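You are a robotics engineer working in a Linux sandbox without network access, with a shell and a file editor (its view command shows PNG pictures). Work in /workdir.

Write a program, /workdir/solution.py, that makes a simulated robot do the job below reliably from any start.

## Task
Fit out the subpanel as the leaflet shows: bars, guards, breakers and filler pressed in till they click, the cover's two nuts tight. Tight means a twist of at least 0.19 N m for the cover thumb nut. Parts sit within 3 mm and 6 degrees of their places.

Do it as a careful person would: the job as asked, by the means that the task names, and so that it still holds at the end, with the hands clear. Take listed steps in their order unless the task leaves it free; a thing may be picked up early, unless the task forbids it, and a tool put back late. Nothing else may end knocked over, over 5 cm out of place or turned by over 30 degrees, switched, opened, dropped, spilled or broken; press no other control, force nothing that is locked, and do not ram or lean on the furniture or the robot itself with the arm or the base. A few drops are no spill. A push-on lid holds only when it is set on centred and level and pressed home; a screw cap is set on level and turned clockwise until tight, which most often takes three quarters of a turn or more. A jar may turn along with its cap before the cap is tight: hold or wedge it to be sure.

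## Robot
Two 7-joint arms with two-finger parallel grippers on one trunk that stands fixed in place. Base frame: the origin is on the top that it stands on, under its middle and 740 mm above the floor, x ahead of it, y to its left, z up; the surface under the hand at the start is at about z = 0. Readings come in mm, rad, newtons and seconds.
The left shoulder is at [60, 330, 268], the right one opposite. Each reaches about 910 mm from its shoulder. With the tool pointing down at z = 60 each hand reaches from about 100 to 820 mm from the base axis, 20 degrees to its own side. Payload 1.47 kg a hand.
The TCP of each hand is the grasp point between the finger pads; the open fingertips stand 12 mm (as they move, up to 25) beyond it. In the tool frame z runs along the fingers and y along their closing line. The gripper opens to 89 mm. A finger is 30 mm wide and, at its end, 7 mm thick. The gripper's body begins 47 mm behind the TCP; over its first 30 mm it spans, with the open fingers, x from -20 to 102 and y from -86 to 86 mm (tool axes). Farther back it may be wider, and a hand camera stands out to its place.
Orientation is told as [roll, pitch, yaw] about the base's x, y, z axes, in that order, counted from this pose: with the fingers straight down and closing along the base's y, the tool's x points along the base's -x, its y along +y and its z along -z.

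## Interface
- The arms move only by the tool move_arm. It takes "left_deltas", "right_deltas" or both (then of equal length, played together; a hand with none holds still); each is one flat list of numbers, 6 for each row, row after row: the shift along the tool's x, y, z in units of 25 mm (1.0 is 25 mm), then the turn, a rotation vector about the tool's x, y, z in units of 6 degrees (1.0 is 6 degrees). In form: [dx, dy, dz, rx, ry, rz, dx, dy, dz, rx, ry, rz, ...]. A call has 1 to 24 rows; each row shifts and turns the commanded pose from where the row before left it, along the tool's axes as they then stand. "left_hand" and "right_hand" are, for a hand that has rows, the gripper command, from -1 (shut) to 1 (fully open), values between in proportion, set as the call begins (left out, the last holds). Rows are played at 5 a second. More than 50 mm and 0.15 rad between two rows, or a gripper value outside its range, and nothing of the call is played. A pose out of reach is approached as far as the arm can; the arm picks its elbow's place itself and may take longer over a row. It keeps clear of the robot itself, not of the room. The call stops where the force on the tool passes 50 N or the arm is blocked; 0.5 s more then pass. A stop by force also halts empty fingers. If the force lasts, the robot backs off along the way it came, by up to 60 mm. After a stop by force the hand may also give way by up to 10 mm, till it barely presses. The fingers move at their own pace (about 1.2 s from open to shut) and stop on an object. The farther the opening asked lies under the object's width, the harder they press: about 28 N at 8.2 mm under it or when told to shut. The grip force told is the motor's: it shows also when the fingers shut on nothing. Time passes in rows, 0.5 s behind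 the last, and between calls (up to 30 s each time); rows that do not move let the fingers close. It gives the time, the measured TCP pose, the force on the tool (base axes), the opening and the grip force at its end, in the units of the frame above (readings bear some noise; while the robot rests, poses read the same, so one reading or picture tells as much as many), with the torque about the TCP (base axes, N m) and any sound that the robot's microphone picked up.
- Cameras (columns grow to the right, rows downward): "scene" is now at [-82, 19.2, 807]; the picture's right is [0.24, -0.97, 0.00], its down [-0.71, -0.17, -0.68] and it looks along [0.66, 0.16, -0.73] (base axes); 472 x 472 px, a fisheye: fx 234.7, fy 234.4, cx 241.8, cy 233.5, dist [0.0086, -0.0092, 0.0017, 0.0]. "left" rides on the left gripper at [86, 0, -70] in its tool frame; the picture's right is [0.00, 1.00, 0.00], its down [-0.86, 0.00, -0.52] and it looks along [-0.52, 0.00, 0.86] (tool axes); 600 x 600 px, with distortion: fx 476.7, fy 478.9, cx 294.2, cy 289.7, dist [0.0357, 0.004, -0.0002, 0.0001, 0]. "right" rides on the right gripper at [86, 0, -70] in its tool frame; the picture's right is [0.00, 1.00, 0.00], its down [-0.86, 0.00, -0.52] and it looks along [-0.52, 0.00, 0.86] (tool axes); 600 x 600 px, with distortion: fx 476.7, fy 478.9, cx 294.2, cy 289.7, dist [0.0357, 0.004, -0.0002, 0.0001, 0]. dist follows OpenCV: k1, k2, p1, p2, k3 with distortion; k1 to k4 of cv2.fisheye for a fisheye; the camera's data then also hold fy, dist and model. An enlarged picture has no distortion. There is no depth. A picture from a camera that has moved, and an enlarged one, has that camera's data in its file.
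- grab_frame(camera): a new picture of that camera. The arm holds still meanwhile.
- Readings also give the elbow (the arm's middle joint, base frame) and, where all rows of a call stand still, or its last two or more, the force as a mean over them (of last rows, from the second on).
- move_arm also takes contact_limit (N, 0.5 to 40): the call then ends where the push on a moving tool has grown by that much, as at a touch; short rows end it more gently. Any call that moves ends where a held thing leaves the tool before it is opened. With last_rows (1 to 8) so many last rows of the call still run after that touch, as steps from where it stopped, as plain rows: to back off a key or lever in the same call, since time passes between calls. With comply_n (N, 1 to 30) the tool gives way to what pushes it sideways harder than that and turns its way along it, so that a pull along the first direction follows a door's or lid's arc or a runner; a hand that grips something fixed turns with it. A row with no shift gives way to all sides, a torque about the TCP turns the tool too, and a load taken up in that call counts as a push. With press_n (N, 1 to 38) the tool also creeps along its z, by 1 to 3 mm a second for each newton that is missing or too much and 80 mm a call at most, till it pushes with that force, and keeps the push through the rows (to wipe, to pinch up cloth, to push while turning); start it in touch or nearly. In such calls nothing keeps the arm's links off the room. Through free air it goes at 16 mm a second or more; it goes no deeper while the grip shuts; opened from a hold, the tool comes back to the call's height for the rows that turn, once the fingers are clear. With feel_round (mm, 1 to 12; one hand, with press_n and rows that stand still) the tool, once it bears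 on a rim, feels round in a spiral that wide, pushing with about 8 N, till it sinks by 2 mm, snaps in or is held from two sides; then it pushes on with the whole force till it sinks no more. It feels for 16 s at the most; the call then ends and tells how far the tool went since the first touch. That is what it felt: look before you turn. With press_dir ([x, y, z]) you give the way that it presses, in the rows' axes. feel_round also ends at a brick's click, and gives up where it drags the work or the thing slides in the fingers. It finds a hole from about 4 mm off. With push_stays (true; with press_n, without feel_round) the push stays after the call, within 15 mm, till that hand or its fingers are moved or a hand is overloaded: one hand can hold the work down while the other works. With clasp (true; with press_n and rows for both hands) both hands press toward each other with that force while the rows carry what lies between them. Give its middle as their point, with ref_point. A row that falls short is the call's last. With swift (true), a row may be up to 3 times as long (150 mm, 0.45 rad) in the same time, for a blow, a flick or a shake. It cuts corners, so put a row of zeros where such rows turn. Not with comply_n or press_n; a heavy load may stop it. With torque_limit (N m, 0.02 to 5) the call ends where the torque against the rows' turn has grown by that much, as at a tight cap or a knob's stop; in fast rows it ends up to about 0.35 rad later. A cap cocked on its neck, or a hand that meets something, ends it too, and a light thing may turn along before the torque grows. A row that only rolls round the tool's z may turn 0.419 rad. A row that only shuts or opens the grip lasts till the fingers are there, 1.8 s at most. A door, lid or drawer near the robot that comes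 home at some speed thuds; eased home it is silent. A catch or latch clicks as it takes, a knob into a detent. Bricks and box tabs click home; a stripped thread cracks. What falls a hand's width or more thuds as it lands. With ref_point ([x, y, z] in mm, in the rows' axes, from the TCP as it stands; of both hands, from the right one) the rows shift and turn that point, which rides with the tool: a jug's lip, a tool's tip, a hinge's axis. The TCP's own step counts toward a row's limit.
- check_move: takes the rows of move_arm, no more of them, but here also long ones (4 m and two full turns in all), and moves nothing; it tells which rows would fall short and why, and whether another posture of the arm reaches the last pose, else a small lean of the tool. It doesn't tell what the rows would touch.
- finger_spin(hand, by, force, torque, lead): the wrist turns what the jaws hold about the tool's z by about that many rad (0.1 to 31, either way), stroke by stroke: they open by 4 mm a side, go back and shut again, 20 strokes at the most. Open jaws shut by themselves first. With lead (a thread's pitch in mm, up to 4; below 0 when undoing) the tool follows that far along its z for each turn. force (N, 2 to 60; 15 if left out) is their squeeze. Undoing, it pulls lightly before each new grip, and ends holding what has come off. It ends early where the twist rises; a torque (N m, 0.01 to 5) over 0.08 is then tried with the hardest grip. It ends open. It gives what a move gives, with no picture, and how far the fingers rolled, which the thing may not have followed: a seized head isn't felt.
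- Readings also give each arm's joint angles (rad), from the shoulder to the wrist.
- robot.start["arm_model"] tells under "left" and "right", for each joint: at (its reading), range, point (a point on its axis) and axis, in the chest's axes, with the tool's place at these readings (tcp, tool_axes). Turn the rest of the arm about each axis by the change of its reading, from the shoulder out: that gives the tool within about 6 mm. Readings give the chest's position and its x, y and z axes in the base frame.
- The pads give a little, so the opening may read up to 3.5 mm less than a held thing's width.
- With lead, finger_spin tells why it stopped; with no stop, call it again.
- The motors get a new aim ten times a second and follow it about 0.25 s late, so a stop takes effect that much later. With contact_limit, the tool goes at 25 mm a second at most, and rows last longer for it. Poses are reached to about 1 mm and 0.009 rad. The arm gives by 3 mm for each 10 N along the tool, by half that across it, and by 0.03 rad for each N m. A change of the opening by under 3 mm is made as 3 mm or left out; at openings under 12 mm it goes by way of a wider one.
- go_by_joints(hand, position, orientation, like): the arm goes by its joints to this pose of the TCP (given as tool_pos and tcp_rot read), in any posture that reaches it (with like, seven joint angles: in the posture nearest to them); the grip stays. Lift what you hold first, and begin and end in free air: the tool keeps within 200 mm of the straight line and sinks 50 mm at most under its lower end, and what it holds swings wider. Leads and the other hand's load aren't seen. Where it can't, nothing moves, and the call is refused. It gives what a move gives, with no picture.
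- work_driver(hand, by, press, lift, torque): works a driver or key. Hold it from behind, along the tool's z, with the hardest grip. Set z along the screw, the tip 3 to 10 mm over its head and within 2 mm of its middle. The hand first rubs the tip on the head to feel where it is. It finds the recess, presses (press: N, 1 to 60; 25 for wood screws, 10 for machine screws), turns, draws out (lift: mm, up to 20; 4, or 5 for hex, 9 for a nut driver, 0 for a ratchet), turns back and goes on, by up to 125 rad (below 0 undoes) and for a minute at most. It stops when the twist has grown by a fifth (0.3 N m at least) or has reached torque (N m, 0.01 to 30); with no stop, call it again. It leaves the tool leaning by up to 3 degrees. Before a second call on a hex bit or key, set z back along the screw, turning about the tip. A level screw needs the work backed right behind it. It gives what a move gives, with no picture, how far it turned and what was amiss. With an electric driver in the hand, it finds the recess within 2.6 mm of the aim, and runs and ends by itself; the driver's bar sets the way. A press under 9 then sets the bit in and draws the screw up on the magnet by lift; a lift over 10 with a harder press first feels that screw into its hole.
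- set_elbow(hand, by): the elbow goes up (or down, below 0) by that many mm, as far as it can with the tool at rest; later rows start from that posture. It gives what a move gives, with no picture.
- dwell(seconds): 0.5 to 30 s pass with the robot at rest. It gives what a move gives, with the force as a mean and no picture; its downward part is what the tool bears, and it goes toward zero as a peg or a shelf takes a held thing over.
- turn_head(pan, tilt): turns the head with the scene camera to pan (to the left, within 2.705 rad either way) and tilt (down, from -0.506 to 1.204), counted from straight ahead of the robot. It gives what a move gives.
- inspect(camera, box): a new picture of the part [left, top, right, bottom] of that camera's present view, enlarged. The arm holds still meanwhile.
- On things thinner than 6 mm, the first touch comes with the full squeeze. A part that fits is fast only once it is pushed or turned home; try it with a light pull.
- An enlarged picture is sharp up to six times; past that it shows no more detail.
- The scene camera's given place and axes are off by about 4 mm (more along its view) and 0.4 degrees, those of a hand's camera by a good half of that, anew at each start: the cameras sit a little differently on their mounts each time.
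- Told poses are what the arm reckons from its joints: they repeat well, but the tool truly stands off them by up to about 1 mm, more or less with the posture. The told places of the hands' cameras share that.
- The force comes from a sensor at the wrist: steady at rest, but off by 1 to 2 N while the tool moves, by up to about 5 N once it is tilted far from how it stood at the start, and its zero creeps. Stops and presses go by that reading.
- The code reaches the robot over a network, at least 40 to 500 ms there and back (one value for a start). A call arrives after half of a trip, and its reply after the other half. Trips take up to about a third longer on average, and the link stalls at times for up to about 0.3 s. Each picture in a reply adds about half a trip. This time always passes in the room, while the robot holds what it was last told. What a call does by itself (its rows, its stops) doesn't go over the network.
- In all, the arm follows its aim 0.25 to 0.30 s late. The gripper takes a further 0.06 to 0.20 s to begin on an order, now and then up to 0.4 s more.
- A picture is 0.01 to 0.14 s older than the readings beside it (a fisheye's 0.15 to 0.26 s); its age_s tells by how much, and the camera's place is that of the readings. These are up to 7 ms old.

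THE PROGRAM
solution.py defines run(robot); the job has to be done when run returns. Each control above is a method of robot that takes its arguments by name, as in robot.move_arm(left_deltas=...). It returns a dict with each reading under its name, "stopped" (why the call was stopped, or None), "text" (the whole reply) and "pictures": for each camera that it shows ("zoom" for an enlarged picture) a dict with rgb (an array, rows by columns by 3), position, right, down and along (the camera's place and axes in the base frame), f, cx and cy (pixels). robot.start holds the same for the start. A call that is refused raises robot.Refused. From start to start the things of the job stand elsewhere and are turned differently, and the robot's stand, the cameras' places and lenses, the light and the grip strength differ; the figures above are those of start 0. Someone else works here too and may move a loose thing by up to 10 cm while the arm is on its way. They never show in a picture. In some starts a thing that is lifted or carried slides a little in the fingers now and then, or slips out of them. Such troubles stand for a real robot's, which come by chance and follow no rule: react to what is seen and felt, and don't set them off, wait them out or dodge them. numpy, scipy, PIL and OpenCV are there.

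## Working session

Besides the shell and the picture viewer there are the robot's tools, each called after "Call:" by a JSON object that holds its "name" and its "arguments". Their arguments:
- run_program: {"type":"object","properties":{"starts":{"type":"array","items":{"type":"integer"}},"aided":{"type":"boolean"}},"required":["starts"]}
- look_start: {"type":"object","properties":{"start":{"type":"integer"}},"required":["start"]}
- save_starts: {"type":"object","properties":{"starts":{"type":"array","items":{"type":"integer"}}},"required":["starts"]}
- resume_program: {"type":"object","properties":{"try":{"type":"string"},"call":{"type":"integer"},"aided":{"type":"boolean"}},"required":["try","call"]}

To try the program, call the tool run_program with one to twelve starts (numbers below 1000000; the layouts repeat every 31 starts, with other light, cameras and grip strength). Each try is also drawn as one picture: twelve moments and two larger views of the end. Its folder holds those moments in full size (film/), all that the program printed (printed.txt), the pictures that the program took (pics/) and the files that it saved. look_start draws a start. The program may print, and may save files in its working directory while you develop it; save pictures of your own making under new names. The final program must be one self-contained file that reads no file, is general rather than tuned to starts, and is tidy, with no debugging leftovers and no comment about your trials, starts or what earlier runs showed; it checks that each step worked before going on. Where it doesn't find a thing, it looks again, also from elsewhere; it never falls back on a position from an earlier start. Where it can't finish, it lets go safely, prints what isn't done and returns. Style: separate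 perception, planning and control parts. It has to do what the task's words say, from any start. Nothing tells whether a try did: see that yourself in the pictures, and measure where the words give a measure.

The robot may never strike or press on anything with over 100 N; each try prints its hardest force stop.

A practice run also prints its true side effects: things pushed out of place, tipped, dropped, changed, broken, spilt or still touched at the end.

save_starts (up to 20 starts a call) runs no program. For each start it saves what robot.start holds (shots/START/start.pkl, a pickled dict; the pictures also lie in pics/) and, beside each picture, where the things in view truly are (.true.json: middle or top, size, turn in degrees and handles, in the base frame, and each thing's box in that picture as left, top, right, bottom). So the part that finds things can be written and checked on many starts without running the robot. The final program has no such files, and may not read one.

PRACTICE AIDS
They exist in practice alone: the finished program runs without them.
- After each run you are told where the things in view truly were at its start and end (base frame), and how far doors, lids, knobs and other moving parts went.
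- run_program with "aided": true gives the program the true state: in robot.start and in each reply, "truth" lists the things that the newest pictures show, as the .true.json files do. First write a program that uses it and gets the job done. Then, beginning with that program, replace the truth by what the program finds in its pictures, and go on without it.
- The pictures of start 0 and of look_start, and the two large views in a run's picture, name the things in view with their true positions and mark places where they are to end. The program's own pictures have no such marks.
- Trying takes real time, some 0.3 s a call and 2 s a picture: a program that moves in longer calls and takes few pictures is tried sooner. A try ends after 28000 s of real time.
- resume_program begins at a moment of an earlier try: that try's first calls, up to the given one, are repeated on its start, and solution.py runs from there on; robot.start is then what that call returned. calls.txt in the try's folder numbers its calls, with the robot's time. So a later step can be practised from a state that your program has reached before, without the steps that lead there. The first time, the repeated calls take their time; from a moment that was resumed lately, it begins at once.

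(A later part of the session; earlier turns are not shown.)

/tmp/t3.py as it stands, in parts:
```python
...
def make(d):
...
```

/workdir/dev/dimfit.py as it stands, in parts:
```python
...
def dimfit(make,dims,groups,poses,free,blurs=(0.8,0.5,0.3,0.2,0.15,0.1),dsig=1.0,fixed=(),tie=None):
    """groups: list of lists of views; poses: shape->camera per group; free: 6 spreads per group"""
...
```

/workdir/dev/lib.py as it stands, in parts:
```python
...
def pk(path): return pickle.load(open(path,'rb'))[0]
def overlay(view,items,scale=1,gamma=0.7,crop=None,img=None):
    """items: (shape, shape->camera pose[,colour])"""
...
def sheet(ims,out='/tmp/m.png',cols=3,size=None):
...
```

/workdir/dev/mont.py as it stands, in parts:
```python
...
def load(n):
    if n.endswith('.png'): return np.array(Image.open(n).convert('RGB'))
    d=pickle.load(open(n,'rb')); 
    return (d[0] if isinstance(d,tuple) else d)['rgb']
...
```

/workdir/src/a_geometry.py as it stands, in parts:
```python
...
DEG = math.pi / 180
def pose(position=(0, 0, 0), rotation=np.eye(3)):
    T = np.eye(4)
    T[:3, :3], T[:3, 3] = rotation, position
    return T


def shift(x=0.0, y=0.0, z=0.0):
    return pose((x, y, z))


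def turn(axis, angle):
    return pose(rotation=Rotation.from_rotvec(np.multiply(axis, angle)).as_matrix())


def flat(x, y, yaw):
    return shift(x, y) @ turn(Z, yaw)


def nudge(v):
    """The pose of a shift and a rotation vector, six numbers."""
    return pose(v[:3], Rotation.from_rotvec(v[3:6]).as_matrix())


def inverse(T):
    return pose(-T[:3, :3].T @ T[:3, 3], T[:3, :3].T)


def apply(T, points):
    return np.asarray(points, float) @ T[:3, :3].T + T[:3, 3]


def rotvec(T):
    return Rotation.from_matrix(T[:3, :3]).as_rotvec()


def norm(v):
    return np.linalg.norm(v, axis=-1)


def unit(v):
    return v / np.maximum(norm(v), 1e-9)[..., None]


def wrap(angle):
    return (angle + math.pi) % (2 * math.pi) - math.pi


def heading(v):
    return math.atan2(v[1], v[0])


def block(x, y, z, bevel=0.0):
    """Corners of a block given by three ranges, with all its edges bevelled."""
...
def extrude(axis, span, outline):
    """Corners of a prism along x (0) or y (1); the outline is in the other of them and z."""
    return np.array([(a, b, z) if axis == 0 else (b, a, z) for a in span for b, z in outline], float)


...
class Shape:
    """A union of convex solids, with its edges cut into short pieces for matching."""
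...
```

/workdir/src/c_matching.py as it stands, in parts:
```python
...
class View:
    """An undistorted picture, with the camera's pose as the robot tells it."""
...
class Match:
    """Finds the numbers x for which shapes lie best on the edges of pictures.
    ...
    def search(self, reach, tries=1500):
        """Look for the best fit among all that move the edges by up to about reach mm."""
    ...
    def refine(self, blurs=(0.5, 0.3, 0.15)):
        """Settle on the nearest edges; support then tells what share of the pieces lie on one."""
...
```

```bash
cd /workdir; cat > /tmp/t4.py <<'E'
import sys; sys.path.insert(0,'/workdir/dev'); sys.path.insert(0,'/tmp')
from dimfit import *
from types import SimpleNamespace as NS
cal=nudge(np.load('/tmp/x011b.npy')[:6])
def vw(n):
    v=View(pk(f'/workdir/runs/006_start3/{n}.pkl')); v.pose=v.told@cal; return v
def breaker(d):
    d=NS(**d); w=d.w
    foot=[(-w+d.fc,0),(w-d.fc,0),(w,d.fh),(w,d.ft),(-w,d.ft),(-w,d.fh)]
    return Shape([extrude(1,(-d.L,d.s0),foot),extrude(1,(d.s1,d.L),foot),block((-w,w),(-d.L,d.L),(d.ft,d.bt),d.bev),block((-w,w),(-d.n,d.n),(d.bt,d.nt),d.bev),block((-d.hw,d.hw),(d.h0,d.h1),(d.nt,d.ht),d.hb)],7.93)
def bar(d):
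    d=NS(**d); return Shape([block((-d.L,d.L),(-d.w,d.w),(0,d.h),d.bev)],7.93)
def cover(d):
    d=NS(**d); z=(0,d.t)
    return Shape([block((-d.X,d.X),(d.wy,d.Y),z),block((-d.X,d.X),(-d.Y,-d.wy),z),block((-d.X,-d.wx),(-d.wy,d.wy),z),block((d.wx,d.X),(-d.wy,d.wy),z),block((-d.hx,d.hx),(d.h0,d.h1),(d.t,d.ht),d.bev)],7.93)
def go(name,n,make,dims,c,yaw,rests,fixed=(),dsig=1):
    vs=[vw(f'{name}{i}') for i in range(n)]; S=make(dims); best=None; mid=(S.low+S.high)/2
    for r in rests:
      for k in range(4):
        T0=turn(Z,(yaw+90*k)*DEG)@r@pose(-mid); T0=shift(c[0],c[1],-apply(T0,S.corners)[:,2].min())@T0
        f=lambda x,T0=T0: shift(c[0],c[1])@flat(*x[:3])@shift(-c[0],-c[1],x[3])@T0
        m=Match([(v,S,(lambda x,v=v,f=f: inverse(v.pose)@f(x))) for v in vs[:2]],[2,2,.02,.3]).search(4,300).refine()
        if best is None or m.support>best[0]: best=(m.support,f(m.x),k,m.x)
    print(name,'%.2f'%best[0],best[2],best[3]); T=best[1]
    dims,poses,acc=dimfit(make,dims,[[v] for v in vs],[inverse(v.pose)@T for v in vs],[.5,.5,.5,.003,.003,.003],fixed=fixed,blurs=(.8,.6,.4,.3,.2,.15,.1),dsig=dsig)
    S=make(dims); return [overlay(v,[(S,p)]) for v,p in zip(vs,poses)][:2]
bd=dict(w=12,fc=2,fh=2,ft=14,L=36,s0=14,s1=18,bt=44,nt=64,n=21,bev=1,hw=8,h0=-1.5,h1=7.5,ht=73,hb=1.3)
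sides=[turn(Y,90*DEG),turn(Y,-90*DEG)]
ims=go('red',4,breaker,bd,(470,-89),97,sides,('L','w'))+go('blue',4,breaker,bd,(444,282),-156,sides,('L','w'))+go('gf',4,breaker,bd,(627,287),167,sides,('L','w'))+go('main',4,breaker,dict(bd,w=25,hw=20),(466,164),-29,sides,('L',))
ims+=go('neutral',4,bar,dict(L=50,w=6.5,h=14.5,bev=1),(334,186),-69,[turn(X,90*DEG)],('L',))
ims+=go('cover',3,cover,dict(X=137,Y=97,wx=103,wy=22,t=2,hx=27,h0=-49,h1=-38,ht=22,bev=1.5),(287,-370),-168,[np.eye(4)],('X',))
sheet(ims,cols=4,size=400)
E
time python3 /tmp/t4.py
```

```text
red 0.00 0 [0. 0. 0. 0.]Traceback (most recent call last):
  File "/tmp/t4.py", line 29, in <module>
    ims=go('red',4,breaker,bd,(470,-89),97,sides,('L','w'))+go('blue',4,breaker,bd,(444,282),-156,sides,('L','w'))+go('gf',4,breaker,bd,(627,287),167,sides,('L','w'))+go('main',4,breaker,dict(bd,w=25,hw=20),(466,164),-29,sides,('L',))
        ~~^^^^^^^^^^^^^^^^^^^^^^^^^^^^^^^^^^^^^^^^^^^^^^^^^
  File "/tmp/t4.py", line 25, in go
    dims,poses,acc=dimfit(make,dims,[[v] for v in vs],[inverse(v.pose)@T for v in vs],[.5,.5,.5,.003,.003,.003],fixed=fixed,blurs=(.8,.6,.4,.3,.2,.15,.1),dsig=dsig)
                   ~~~~~~^^^^^^^^^^^^^^^^^^^^^^^^^^^^^^^^^^^^^^^^^^^^^^^^^^^^^^^^^^^^^^^^^^^^^^^^^^^^^^^^^^^^^^^^^^^^^^^^^^^^^^^^^^^^^^^^^^^^^^^^^^^^^^^^^^^^^^^^^^^
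  File "/workdir/dev/dimfit.py", line 29, in dimfit
    sup=sum(e.weight@e.likeness(J@step,0.15).max(1) for e,J in E)/sum(e.weight.sum() for e,J in E)
        ~~~~~~~~~~~~~~~~~~~~~~~~~~~~~~~~~~~~~~~~~~~~~~~~~~~~~~~~~^~~~~~~~~~~~~~~~~~~~~~~~~~~~~~~~~
ZeroDivisionError: division by zero

real	0m0.676s
user	0m0.733s
sys	0m0.088s
```

```bash
cd /workdir; grep -n "red\|blue" runs/006_start3/solution.py; sed -i "s/bd,(470,-89),97/bd,(308,407),15/" /tmp/t4.py; time python3 /tmp/t4.py
```

```text
66:    for nm,P in(('red',[308,407,12]),('blue',[444,282,12]),('main',[466,164,25]),('neutral',[334,186,7]),('guard',[487,386,10]),('nut',[192,283,7]),('gf',[627,287,12])):
red 0.10 0 [ 0.53  3.47 -0.   -0.13]
support 0.08 fc=2.20(0.29) fh=2.45(0.27) ft=12.89(0.31) s0=14.35(0.36) s1=17.99(0.43) bt=43.68(0.26) nt=63.88(0.32) n=21.11(0.24) bev=1.31(0.15) hw=7.43(0.67) h0=-1.45(0.57) h1=7.61(0.63) ht=72.52(0.66) hb=1.79(0.45)
blue 0.16 2 [ 1.2  -0.94 -0.   -0.06]
support 0.12 fc=2.06(0.46) fh=2.44(0.34) ft=13.82(0.26) s0=14.13(0.51) s1=17.94(0.49) bt=43.73(0.24) nt=65.43(0.24) n=21.36(0.17) bev=0.55(0.10) hw=8.34(0.39) h0=-1.99(0.36) h1=6.86(0.31) ht=72.49(0.34) hb=1.49(0.26)
gf 0.17 2 [-1.5  -2.94 -0.   -0.13]
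support 0.13 fc=1.85(0.45) fh=2.53(0.34) ft=13.85(0.28) s0=14.12(0.62) s1=18.30(0.44) bt=42.95(0.26) nt=63.74(0.27) n=19.91(0.17) bev=0.84(0.11) hw=8.10(0.39) h0=-2.00(0.29) h1=7.52(0.32) ht=73.03(0.35) hb=1.45(0.25)
main 0.13 2 [ 2.22 -1.12 -0.01  0.13]
support 0.10 w=24.96(0.22) fc=1.70(0.34) fh=2.55(0.26) ft=13.54(0.22) s0=14.18(0.43) s1=18.02(0.40) bt=44.34(0.21) nt=64.16(0.24) n=20.51(0.23) bev=1.63(0.12) hw=19.75(0.56) h0=-1.54(0.66) h1=7.42(0.56) ht=72.80(0.51) hb=1.56(0.41)
neutral 0.59 2 [-2.24  0.66  0.01 -0.57]
support 0.72 w=5.28(0.13) h=16.11(0.15) bev=0.06(0.09)
cover 0.60 0 [-1.68 -0.54  0.01  2.95]
support 0.65 Y=97.23(0.19) wx=102.92(0.30) wy=22.24(0.12) t=1.86(0.43) hx=26.45(0.46) h0=-49.97(0.34) h1=-38.19(0.34) ht=21.21(0.77) bev=0.28(0.35)
real	0m10.499s
user	0m11.751s
sys	0m0.225s
```

```bash
cd /workdir; python3 - <<'E'
s=open('/tmp/t4.py').read()
s=s.replace("for k in range(4):","for k in (range(45) if len(rests)==2 else range(4)):").replace("(yaw+90*k)*DEG","(yaw+(8 if len(rests)==2 else 90)*k)*DEG").replace("vs[:2]],[2,2,.02,.3]).search(4,300).refine()","vs[:1]],[2,2,.05,.3]).search(4,200).refine((.5,))")
s=s.replace("T=best[1]\n","T=best[1]; print(T)\n")
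open('/tmp/t4.py','w').write(s)
E
time python3 /tmp/t4.py
```

```text
red 0.63 20 [-0.97  1.25 -0.04 -0.37]
[[ -0.    -0.13   0.99 270.81]
 [  0.    -0.99  -0.13 412.81]
 [  1.     0.     0.    11.63]
 [  0.     0.     0.     1.  ]]
support 0.75 fc=2.33(0.15) fh=2.60(0.17) ft=14.03(0.14) s0=13.82(0.17) s1=18.02(0.18) bt=43.98(0.16) nt=63.91(0.23) n=20.96(0.13) bev=1.23(0.08) hw=8.53(0.63) h0=-1.92(0.35) h1=7.06(0.34) ht=72.99(0.52) hb=1.16(0.33)
blue 0.63 21 [-1.57  1.07 -0.18 -0.56]
[[  0.    -0.03  -1.   478.91]
 [  0.     1.    -0.03 284.24]
 [  1.     0.     0.    11.44]
 [  0.     0.     0.     1.  ]]
support 0.65 fc=2.09(0.39) fh=2.14(0.25) ft=13.61(0.21) s0=13.81(0.31) s1=18.00(0.27) bt=43.45(0.20) nt=63.39(0.21) n=20.94(0.11) bev=1.19(0.06) hw=7.98(0.26) h0=-1.97(0.22) h1=7.17(0.21) ht=72.41(0.28) hb=0.08(0.19)
gf 0.66 19 [-1.06  2.09  0.09 -0.49]
[[  0.     0.58  -0.81 655.55]
 [ -0.     0.81   0.58 267.75]
 [  1.     0.     0.    11.51]
 [  0.     0.     0.     1.  ]]
support 0.73 fc=2.27(0.31) fh=2.40(0.24) ft=13.88(0.19) s0=13.80(0.32) s1=18.01(0.31) bt=43.81(0.18) nt=63.76(0.20) n=20.97(0.11) bev=1.20(0.06) hw=8.93(0.31) h0=-2.02(0.24) h1=7.08(0.28) ht=72.69(0.27) hb=1.20(0.20)
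main 0.58 19 [-0.88  0.62  0.1  -0.48]
[[ -0.    -0.78   0.62 442.42]
 [  0.    -0.62  -0.78 193.21]
 [  1.     0.     0.    24.52]
 [  0.     0.     0.     1.  ]]
support 0.50 w=23.84(0.16) fc=1.64(0.24) fh=2.95(0.19) ft=14.52(0.13) s0=13.66(0.23) s1=17.87(0.22) bt=43.77(0.15) nt=63.64(0.19) n=20.89(0.14) bev=0.09(0.07) hw=20.62(0.35) h0=-1.96(0.34) h1=7.16(0.32) ht=72.72(0.26) hb=0.11(0.22)
neutral 0.36 0 [-2.05  1.36  0.01  0.13]
[[  0.37   0.    -0.93 338.68]
 [ -0.93   0.    -0.37 190.03]
 [  0.     1.     0.     6.63]
 [  0.     0.     0.     1.  ]]
support 0.65 w=4.78(0.26) h=14.94(0.36) bev=-0.50(0.19)
cover 0.59 0 [-1.75 -0.59  0.01  2.68]
[[  -0.98    0.22    0.    285.25]
 [  -0.22   -0.98    0.   -370.59]
 [   0.      0.      1.      2.68]
 [   0.      0.      0.      1.  ]]
support 0.65 Y=97.24(0.19) wx=102.87(0.31) wy=22.25(0.13) t=2.10(0.43) hx=26.44(0.45) h0=-49.98(0.34) h1=-38.20(0.34) ht=21.29(0.75) bev=0.26(0.35)
real	0m17.929s
user	0m17.777s
sys	0m0.285s
```

View /tmp/m.png

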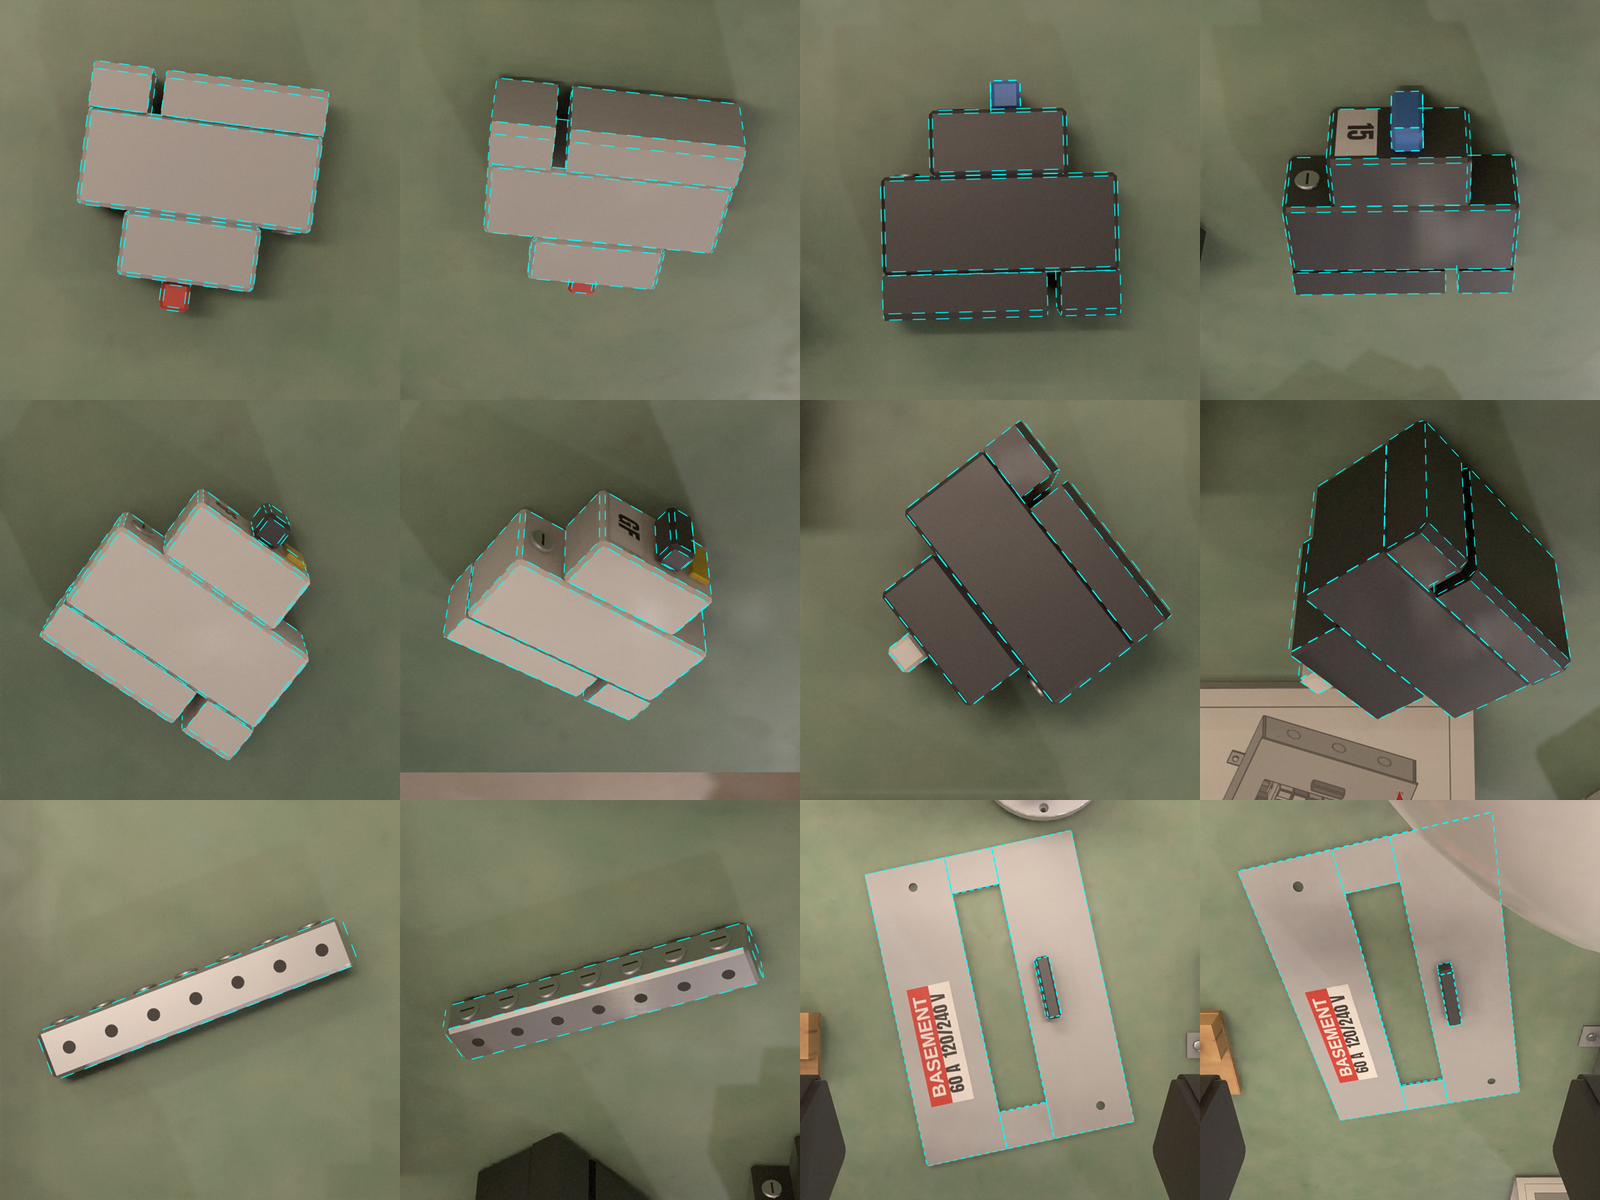

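```bash
cd /workdir; cat > src/e_kinematics.py <<'E'

# =============================================================================
# Planning, part 1: the arms' kinematics
# =============================================================================

FINGERS_DOWN = np.diag([-1.0, 1.0, -1.0])  # the tool's axes at zero roll, pitch and yaw


def tool_pose(position, angles):
    return pose(position, Rotation.from_euler("xyz", angles).as_matrix() @ FINGERS_DOWN)


def tool_angles(T):
    return Rotation.from_matrix(T[:3, :3] @ FINGERS_DOWN).as_euler("xyz")


def hanging(position, yaw, lean=0.0):
    """A tool pose with the camera toward yaw; lean tips the fingers toward the camera's side."""
    return pose(position) @ turn(Z, yaw) @ turn(X, math.pi) @ turn(Y, lean)


class Kinematics:
    def __init__(self, start, side):
        model, chest = start["arm_model"][side], np.array(start["chest position"])
        self.zero = np.array(model["at"])
        self.low, self.high = np.array(model["range"]).T + [[0.06], [-0.06]]
        self.points, self.axes = np.array(model["point"]) + chest, unit(np.array(model["axis"]))
        self.tool = pose(np.array(model["tcp"]) + chest, Rotation.from_matrix(np.transpose(model["tool_axes"])).as_matrix())
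        self.base, self.sense = self.points[0, :2], np.sign(self.axes[0, 2])
        self.cross = np.array([np.cross(np.eye(3), axis) for axis in self.axes])

    def forward(self, joints):
        """Tool poses, and each joint's point and axis, for rows of joint angles."""
        angles = np.atleast_2d(joints) - self.zero
        rotation, offset = np.tile(np.eye(3), (len(angles), 1, 1)), np.zeros((len(angles), 3))
        points, axes = [], []
        for angle, point, axis, cross in zip(angles.T[..., None, None], self.points, self.axes, self.cross):
            points.append(rotation @ point + offset)
            axes.append(rotation @ axis)
            rotation = rotation @ (np.eye(3) + np.sin(angle) * cross + (1 - np.cos(angle)) * (cross @ cross))
            offset = points[-1] - rotation @ point
        tools = np.tile(np.eye(4), (len(angles), 1, 1))
        tools[:, :3, :3], tools[:, :3, 3] = rotation @ self.tool[:3, :3], rotation @ self.tool[:3, 3] + offset
        return tools, np.stack(points, 1), np.stack(axes, 1)

    def upright_posture(self, goals):
        """A first guess with the elbow up and the arm in one plane."""
        wrist = goals[:, :2, 3] - 250 * goals[:, :2, 2] - self.base
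        swing = np.arctan2(wrist[:, 1], wrist[:, 0])
        yaw = np.arctan2(goals[:, 1, 0] + goals[:, 0, 1], goals[:, 0, 0] - goals[:, 1, 1])
        joints = np.tile([0, 0.2, 0, 1.9, 0, 1.05, 0], (len(goals), 1))
        joints[:, 0], joints[:, 6] = self.sense * swing, -self.sense * wrap(yaw - swing)
        return joints

    def solve(self, goals, seeds=None, rounds=40):
        """Joint angles for tool poses, and whether they reach them."""
        goals = np.reshape(goals, (-1, 4, 4))
        joints = self.upright_posture(goals) if seeds is None else np.broadcast_to(seeds, (len(goals), 7))
        for left in range(rounds, -1, -1):
            tools, points, axes = self.forward(joints)
            twist = Rotation.from_matrix(goals[:, :3, :3] @ tools[:, :3, :3].transpose(0, 2, 1)).as_rotvec()
            error = np.hstack([(goals[:, :3, 3] - tools[:, :3, 3]) / 300, twist])
            if not left:
                return joints, norm(error) < 0.002
            slopes = np.concatenate([np.cross(axes, tools[:, None, :3, 3] - points) / 300, axes], 2)
            solver = slopes @ np.linalg.inv(slopes.transpose(0, 2, 1) @ slopes + 1e-3 * np.eye(6))
            drift = joints * [0, 0, -0.4, 0, 0, 0, 0] * (left > 8)
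            step = drift + np.einsum("nij,nj->ni", solver, error - np.einsum("nij,ni->nj", slopes, drift))
            step *= np.minimum(1, 0.35 / np.maximum(np.abs(step).max(1, keepdims=True), 1e-9))
            joints = np.clip(joints + step, self.low, self.high)

E
cat > dev/x_ctl.py <<'E'
import pickle
np.set_printoptions(precision=2,suppress=True,linewidth=200)
def tipz(w): return math.sqrt(55**2-(w/2-8.9)**2)-29.5
class XArm:
    def __init__(s,robot,side):
        s.r,s.side=robot,side; s.kin=Kinematics(robot.start,side); s.upd(robot.start)
    def upd(s,rep):
        g=lambda k:rep[s.side+'_'+k]
        s.T=tool_pose(g('tool_pos'),g('tcp_rot')); s.q=np.array(g('joint angles')); s.w=g('width'); s.F=np.array(g('ft_force')); s.M=np.array(g('torque')); s.gf=g('grip_force'); s.rep=rep
        extra={k:v for k,v in rep.items() if not k.startswith(('left_','right_','chest','head')) and k not in('text','pictures','truth','clock','arm_model') and v is not None}
        if extra: print('   >>',extra)
        return rep
    def log(s,tag=''): print(f"{tag} t={s.rep['clock']} p={s.T[:3,3]} F={s.F} M={s.M} w={s.w} gf={s.gf}")
    def line(s,G,step=30,ang=0.1,w=None,**kw):
        D=inverse(s.T)@G; rv=rotvec(D); n=max(1,math.ceil(max(norm(D[:3,3])/step,norm(rv)/ang)))
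        rows=[list(Rotation.from_rotvec(-rv*i/n).apply(D[:3,3]/n/25))+list(rv/n/(6*DEG)) for i in range(n)]
        for i in range(0,n,24):
            a={s.side+'_deltas':[float(v) for r in rows[i:i+24] for v in r]}
            if w is not None: a[s.side+'_hand']=float(np.clip(2*w/89-1,-1,1))
            if s.upd(s.r.move_arm(**a,**kw))['stopped']: break
        return s.rep
    def err(s,G): return np.append(G[:3,3]-s.T[:3,3],1e3*rotvec(G@inverse(s.T)))
    def go(s,G,**kw):
        s.line(G,**kw); es=[s.err(G)]
        for _ in range(2):
            if s.rep['stopped'] or (norm(es[-1][:3])<0.25 and norm(es[-1][3:])<2.5): break
            s.line(G); es.append(s.err(G))
        print('go',*es)
    def grip(s,w):
        s.upd(s.r.move_arm(**{s.side+'_deltas':[0]*6,s.side+'_hand':float(np.clip(2*w/89-1,-1,1))})); s.log('grip %.0f'%w)
    def still(s,n=3,**kw): return s.upd(s.r.move_arm(**{s.side+'_deltas':[0]*6*n},**kw))
    def jump(s,G):
        q,ok=s.kin.solve(G); t=s.rep['clock']
        try: s.upd(s.r.go_by_joints(hand=s.side,position=list(G[:3,3]),orientation=list(tool_angles(G)),like=list(q[0])))
        except s.r.Refused as e: print('REFUSED',ok,q,e); return False
        print('jump',ok,q[0],s.q,s.err(G),s.rep['clock']-t); return True
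    def pic(s,name,box=(5,5,595,595)):
        rep=s.r.inspect(camera=s.side,box=list(box)); p=rep['pictures']['zoom']
        pickle.dump((p,rep.get('truth'),dict(T=s.T,w=s.w,q=s.q)),open(name+'.pkl','wb')); return rep
    def see(s,look,dist,head,tilt):
        G=hanging((0,0,0),head+math.pi,0.5434-tilt); al=G[:3,:3]@[-0.517,0,0.856]
        G[:3,3]=np.array(look)-al*dist-G[:3,:3]@[86,0,-70]; return s.jump(G)
def up(h,T): return shift(z=h)@T
def atz(z,T): return shift(z=z-T[2,3])@T
E
cat > dev/xbuild.sh <<'E'
#!/bin/bash
cd /workdir; cat src/a_geometry.py src/c_matching.py src/e_kinematics.py dev/x_ctl.py $1 > solution.py; python3 -c "import ast;ast.parse(open('solution.py').read())"
E
chmod +x dev/xbuild.sh
cat > dev/exp1.py <<'E'
BOX=flat(329.1,-40.6,-89.65*DEG)
def probe(L,depth,step=1.0,fmax=42):
    L.line(up(-depth,L.T),step=3,contact_limit=3); L.log('touch')
    for i in range(24):
        L.line(shift(z=-step)@L.T); L.log(' push')
        if L.F[2]>fmax or L.rep['stopped']: break
def run(robot):
    L,R=XArm(robot,'left'),XArm(robot,'right')
    R.jump(hanging((300,-330,330),0))
    L.jump(hanging((330,100,200),0))
    R.see((330,100,30),300,1.57,1.0)
    for w in(24,0):
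        L.grip(w); L.go(hanging((330,100,35),0)); L.line(hanging((330,100,5),0),step=3,contact_limit=3); L.log('table'); R.pic(f'tip{w}',(150,150,450,450)); L.line(hanging((330,100,40),0))
    L.line(hanging((330,100,200),0))
    R.jump(hanging((300,-330,330),0))
    for i,(h,t) in enumerate(((0,0),(0.5,0.7),(2,0.7),(-1.2,0.7))):
        L.see((144,121,9),220,h+2,t) and L.pic(f'filler{i}',(200,200,400,400))
    # guard
    L.jump(hanging((487,386,150),178*DEG-math.pi)); L.grip(40)
    G=hanging((487,386,tipz(22)+4),178*DEG-math.pi); L.go(G); L.pic('guard_pre'); L.grip(0); L.line(up(120,L.T)); L.log('lift'); L.pic('guard_held')
    S=BOX@hanging((75,66,39+tipz(22)+4),0)
    L.jump(up(110,S)); L.go(up(20,S)); L.pic('guard_hover'); probe(L,25,2); L.pic('guard_in')
    L.line(up(8,L.T)); L.log('relax'); L.grip(32); L.line(up(100,L.T)); L.pic('guard_done')
    # breaker
    P=shift(308,407,12)@turn(Z,math.atan2(-0.13,0.99))@pose(rotation=np.array([[0,0,1],[0,-1,0],[1,0,0]]))@shift(z=-36.5)
    a=15*DEG
    grasp=shift(0,0,47)@pose(rotation=np.array([[0,0,-1],[0,1,0],[1,0,0]]))@turn(Y,-a)
    G=P@grasp; G[2,3]=tipz(42)*math.cos(a)+15*math.sin(a)+2
    G=shift(*(P[:3,2]*(58-(inverse(P)@G@shift(z=12))[2,3])))@G; grasp=inverse(P)@G; print(G,grasp)
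    L.jump(up(130,G)); L.grip(62); L.go(G); L.pic('br_pre'); L.grip(0); L.line(up(130,L.T)); L.log('lift'); L.pic('br_held')
    for yaw in np.arange(0,360,5)*DEG:
        Q=flat(420,560,yaw); G=Q@grasp
        if abs(wrap(heading(G[:3,2])-heading(G[:2,3]-L.kin.base)))<0.05: break
    print(G)
    L.jump(up(130,G)); L.go(up(8,G)); L.pic('br_hover'); L.log(); L.line(up(-5,G),step=2,contact_limit=3); L.log('set'); print(L.err(G)); L.grip(62); L.line(L.T@shift(z=-45)); L.line(up(130,L.T)); 
    print(L.pic('br_up').get('truth'))
    hg=hanging((0,2.5,64+1+tipz(9)),0)
    G=Q@hg; L.jump(up(100,G)); L.grip(30); L.go(G); L.pic('br2_pre'); L.grip(0); L.line(up(130,L.T)); L.log('lift'); L.pic('br2_held')
    S=BOX@shift(-12.7,0,19)@hg
    L.jump(up(130,S)); L.go(up(20,S)); L.pic('br2_hover'); print('seat z',S[2,3]); probe(L,25,2); L.pic('br2_in')
    L.line(up(8,L.T)); L.log('relax'); L.grip(22); L.line(up(100,L.T)); print(L.pic('br2_done').get('truth'))
E
dev/xbuild.sh dev/exp1.py
```

```text
(no output)
```

Call:
{"name": "run_program", "arguments": {"starts": [3], "aided": true}}

```text
start 3: the program ran to its end; ended at 155 s after 112 calls; force stops 11, the hardest at 66 N; side effects: sp breaker1 on the floor; picture: runs/012_start3/film.png
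truly, at the start (base frame, mm): subpanel cover middle [287.0, -370.0, 11.0], turned -168.0 degrees; neutral bar middle [334.0, 186.0, 7.0], turned -69.0 degrees; ground bar middle [476.0, 26.0, 7.0], turned -124.0 degrees; lug guard middle [183.0, 19.0, 10.0], turned 153.0 degrees; lug guard middle [487.0, 386.0, 10.0], turned 178.0 degrees; main breaker middle [466.0, 164.0, 25.0], turned -29.0 degrees; blue-handled breaker middle [444.0, 282.0, 12.0], turned -156.0 degrees; red-handled breaker middle [308.0, 407.0, 12.0], turned 15.0 degrees; red-handled breaker middle [470.0, -89.0, 12.0], turned 97.0 degrees; blue-handled breaker middle [39.0, 200.0, 12.0], turned 161.0 degrees; ground fault breaker middle [627.0, 287.0, 12.0], turned 167.0 degrees; filler plate middle [144.0, 121.0, 9.0], turned 64.0 degrees; subpanel leaflet middle [634.0, -20.0, 133.0], turned -90.0 degrees
truly, at the end (base frame, mm): subpanel cover middle [287.0, -370.0, 11.0], turned -168.0 degrees; neutral bar middle [334.0, 186.0, 7.0], turned -69.0 degrees; ground bar middle [476.0, 26.0, 7.0], turned -124.0 degrees; lug guard middle [183.0, 19.0, 10.0], turned 153.0 degrees; lug guard middle [487.0, 386.0, 10.0], turned 178.0 degrees; main breaker middle [466.0, 164.0, 25.0], turned -29.0 degrees; blue-handled breaker middle [444.0, 282.0, 12.0], turned -156.0 degrees; red-handled breaker middle [803.0, 787.0, -728.0], turned -101.0 degrees; red-handled breaker middle [470.0, -89.0, 12.0], turned 97.0 degrees; blue-handled breaker middle [39.0, 200.0, 12.0], turned 161.0 degrees; ground fault breaker middle [627.0, 287.0, 12.0], turned 167.0 degrees; filler plate middle [144.0, 121.0, 9.0], turned 64.0 degrees; cover thumb nut middle [250.0, 312.0, 7.0], turned -10.0 degrees; subpanel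 leaflet middle [634.0, -20.0, 133.0], turned -90.0 degrees; blue pex pipe middle [380.0, -560.0, 53.0], turned -90.0 degrees; pipe stopper middle [320.0, -560.0, 26.0], turned -90.0 degrees
he hardest at 66 N'}
grip 22 t=153.0 p=[331.4 -28.3  64.3] F=[ 0.2  0.2 -0.1] M=[-0.04  0.02 -0.01] w=22.1 gf=0.0
   >> {"left joints allow a turn about the tool's z of": [2.269, -3.665], 'stops so far': '11, the hardest at 66 N'}
[{'name': 'subpanel cover', 'centre': [287.0, -370.0, 11.0], 'size': [274.0, 194.0, 22.0], 'yaw': -168.0, 'tilt': 0, 'foot_top_z': [0.0, 22.0]}, {'name': 'neutral bar', 'centre': [334.0, 186.0, 7.0], 'size': [100.0, 13.0, 16.0], 'yaw': -69.0, 'tilt': 90, 'foot_top_z': [0.0, 13.0]}, {'name': 'ground bar', 'centre': [476.0, 26.0, 7.0], 'size': [72.0, 13.0, 16.0], 'yaw': -124.0, 'tilt': 90, 'foot_top_z': [0.0, 13.0]}, {'name': 'lug guard', 'centre': [183.0, 19.0, 10.0], 'size': [22.0, 22.0, 19.0], 'yaw': 153.0, 'tilt': 0, 'foot_top_z': [0.0, 19.0]}, {'name': 'lug guard', 'centre': [487.0, 386.0, 10.0], 'size': [22.0, 22.0, 19.0], 'yaw': 178.0, 'tilt': 0, 'foot_top_z': [0.0, 19.0]}, {'name': 'main breaker', 'centre': [466.0, 164.0, 25.0], 'size': [50.0, 72.0, 73.0], 'yaw': -29.0, 'tilt': 90, 'foot_top_z': [0.0, 50.0]}, {'name': 'blue-handled breaker', 'centre': [444.0, 282.0, 12.0], 'size': [24.0, 72.0, 73.0], 'yaw': -156.0, 'tilt': 90, 'foot_top_z': [0.0, 24.0]}, {'name': 'red-handled breaker', 'centre': [803.0, 787.0, -728.0], 'size': [24.0, 72.0, 73.0], 'yaw': -101.0, 'tilt': 90, 'foot_top_z': [-740.0, -716.0]}, {'name': 'red-handled breaker', 'centre': [470.0, -89.0, 12.0], 'size': [24.0, 72.0, 73.0], 'yaw': 97.0, 'tilt': 90, 'foot_top_z': [0.0, 24.0]}, {'name': 'blue-handled breaker', 'centre': [39.0, 200.0, 12.0], 'size': [24.0, 72.0, 73.0], 'yaw': 161.0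, 'tilt': 90, 'foot_top_z': [0.0, 24.0]}, {'name': 'ground fault breaker', 'centre': [627.0, 287.0, 12.0], 'size': [24.0, 72.0, 73.0], 'yaw': 167.0, 'tilt': 90, 'foot_top_z': [0.0, 24.0]}, {'name': 'filler plate', 'centre': [144.0, 121.0, 9.0], 'size': [24.0, 52.0, 18.0], 'yaw': 64.0, 'tilt': 0, 'foot_top_z': [0.0, 18.0]}, {'name': 'cover thumb nut', 'centre': [250.0, 312.0, 7.0], 'size': [22.0, 22.0, 14.0], 'yaw': -10.0, 'tilt': 0, 'foot_top_z': [0.0, 14.0]}, {'name': 'subpanel leaflet', 'centre': [634.0, -20.0, 133.0], 'size': [420.0, 193.0, 265.0], 'yaw': -90.0, 'tilt': 0, 'foot_top_z': [0.0, 265.0]}, {'name': 'blue pex pipe', 'centre': [380.0, -560.0, 53.0], 'size': [15.0, 15.0, 90.0], 'yaw': -90.0, 'tilt': 0, 'foot_top_z': [8.0, 98.0]}, {'name': 'red pex pipe', 'centre': [380.0, -610.0, 53.0], 'size': [15.0, 15.0, 90.0], 'yaw': -90.0, 'tilt': 0, 'foot_top_z': [8.0, 98.0]}]
```

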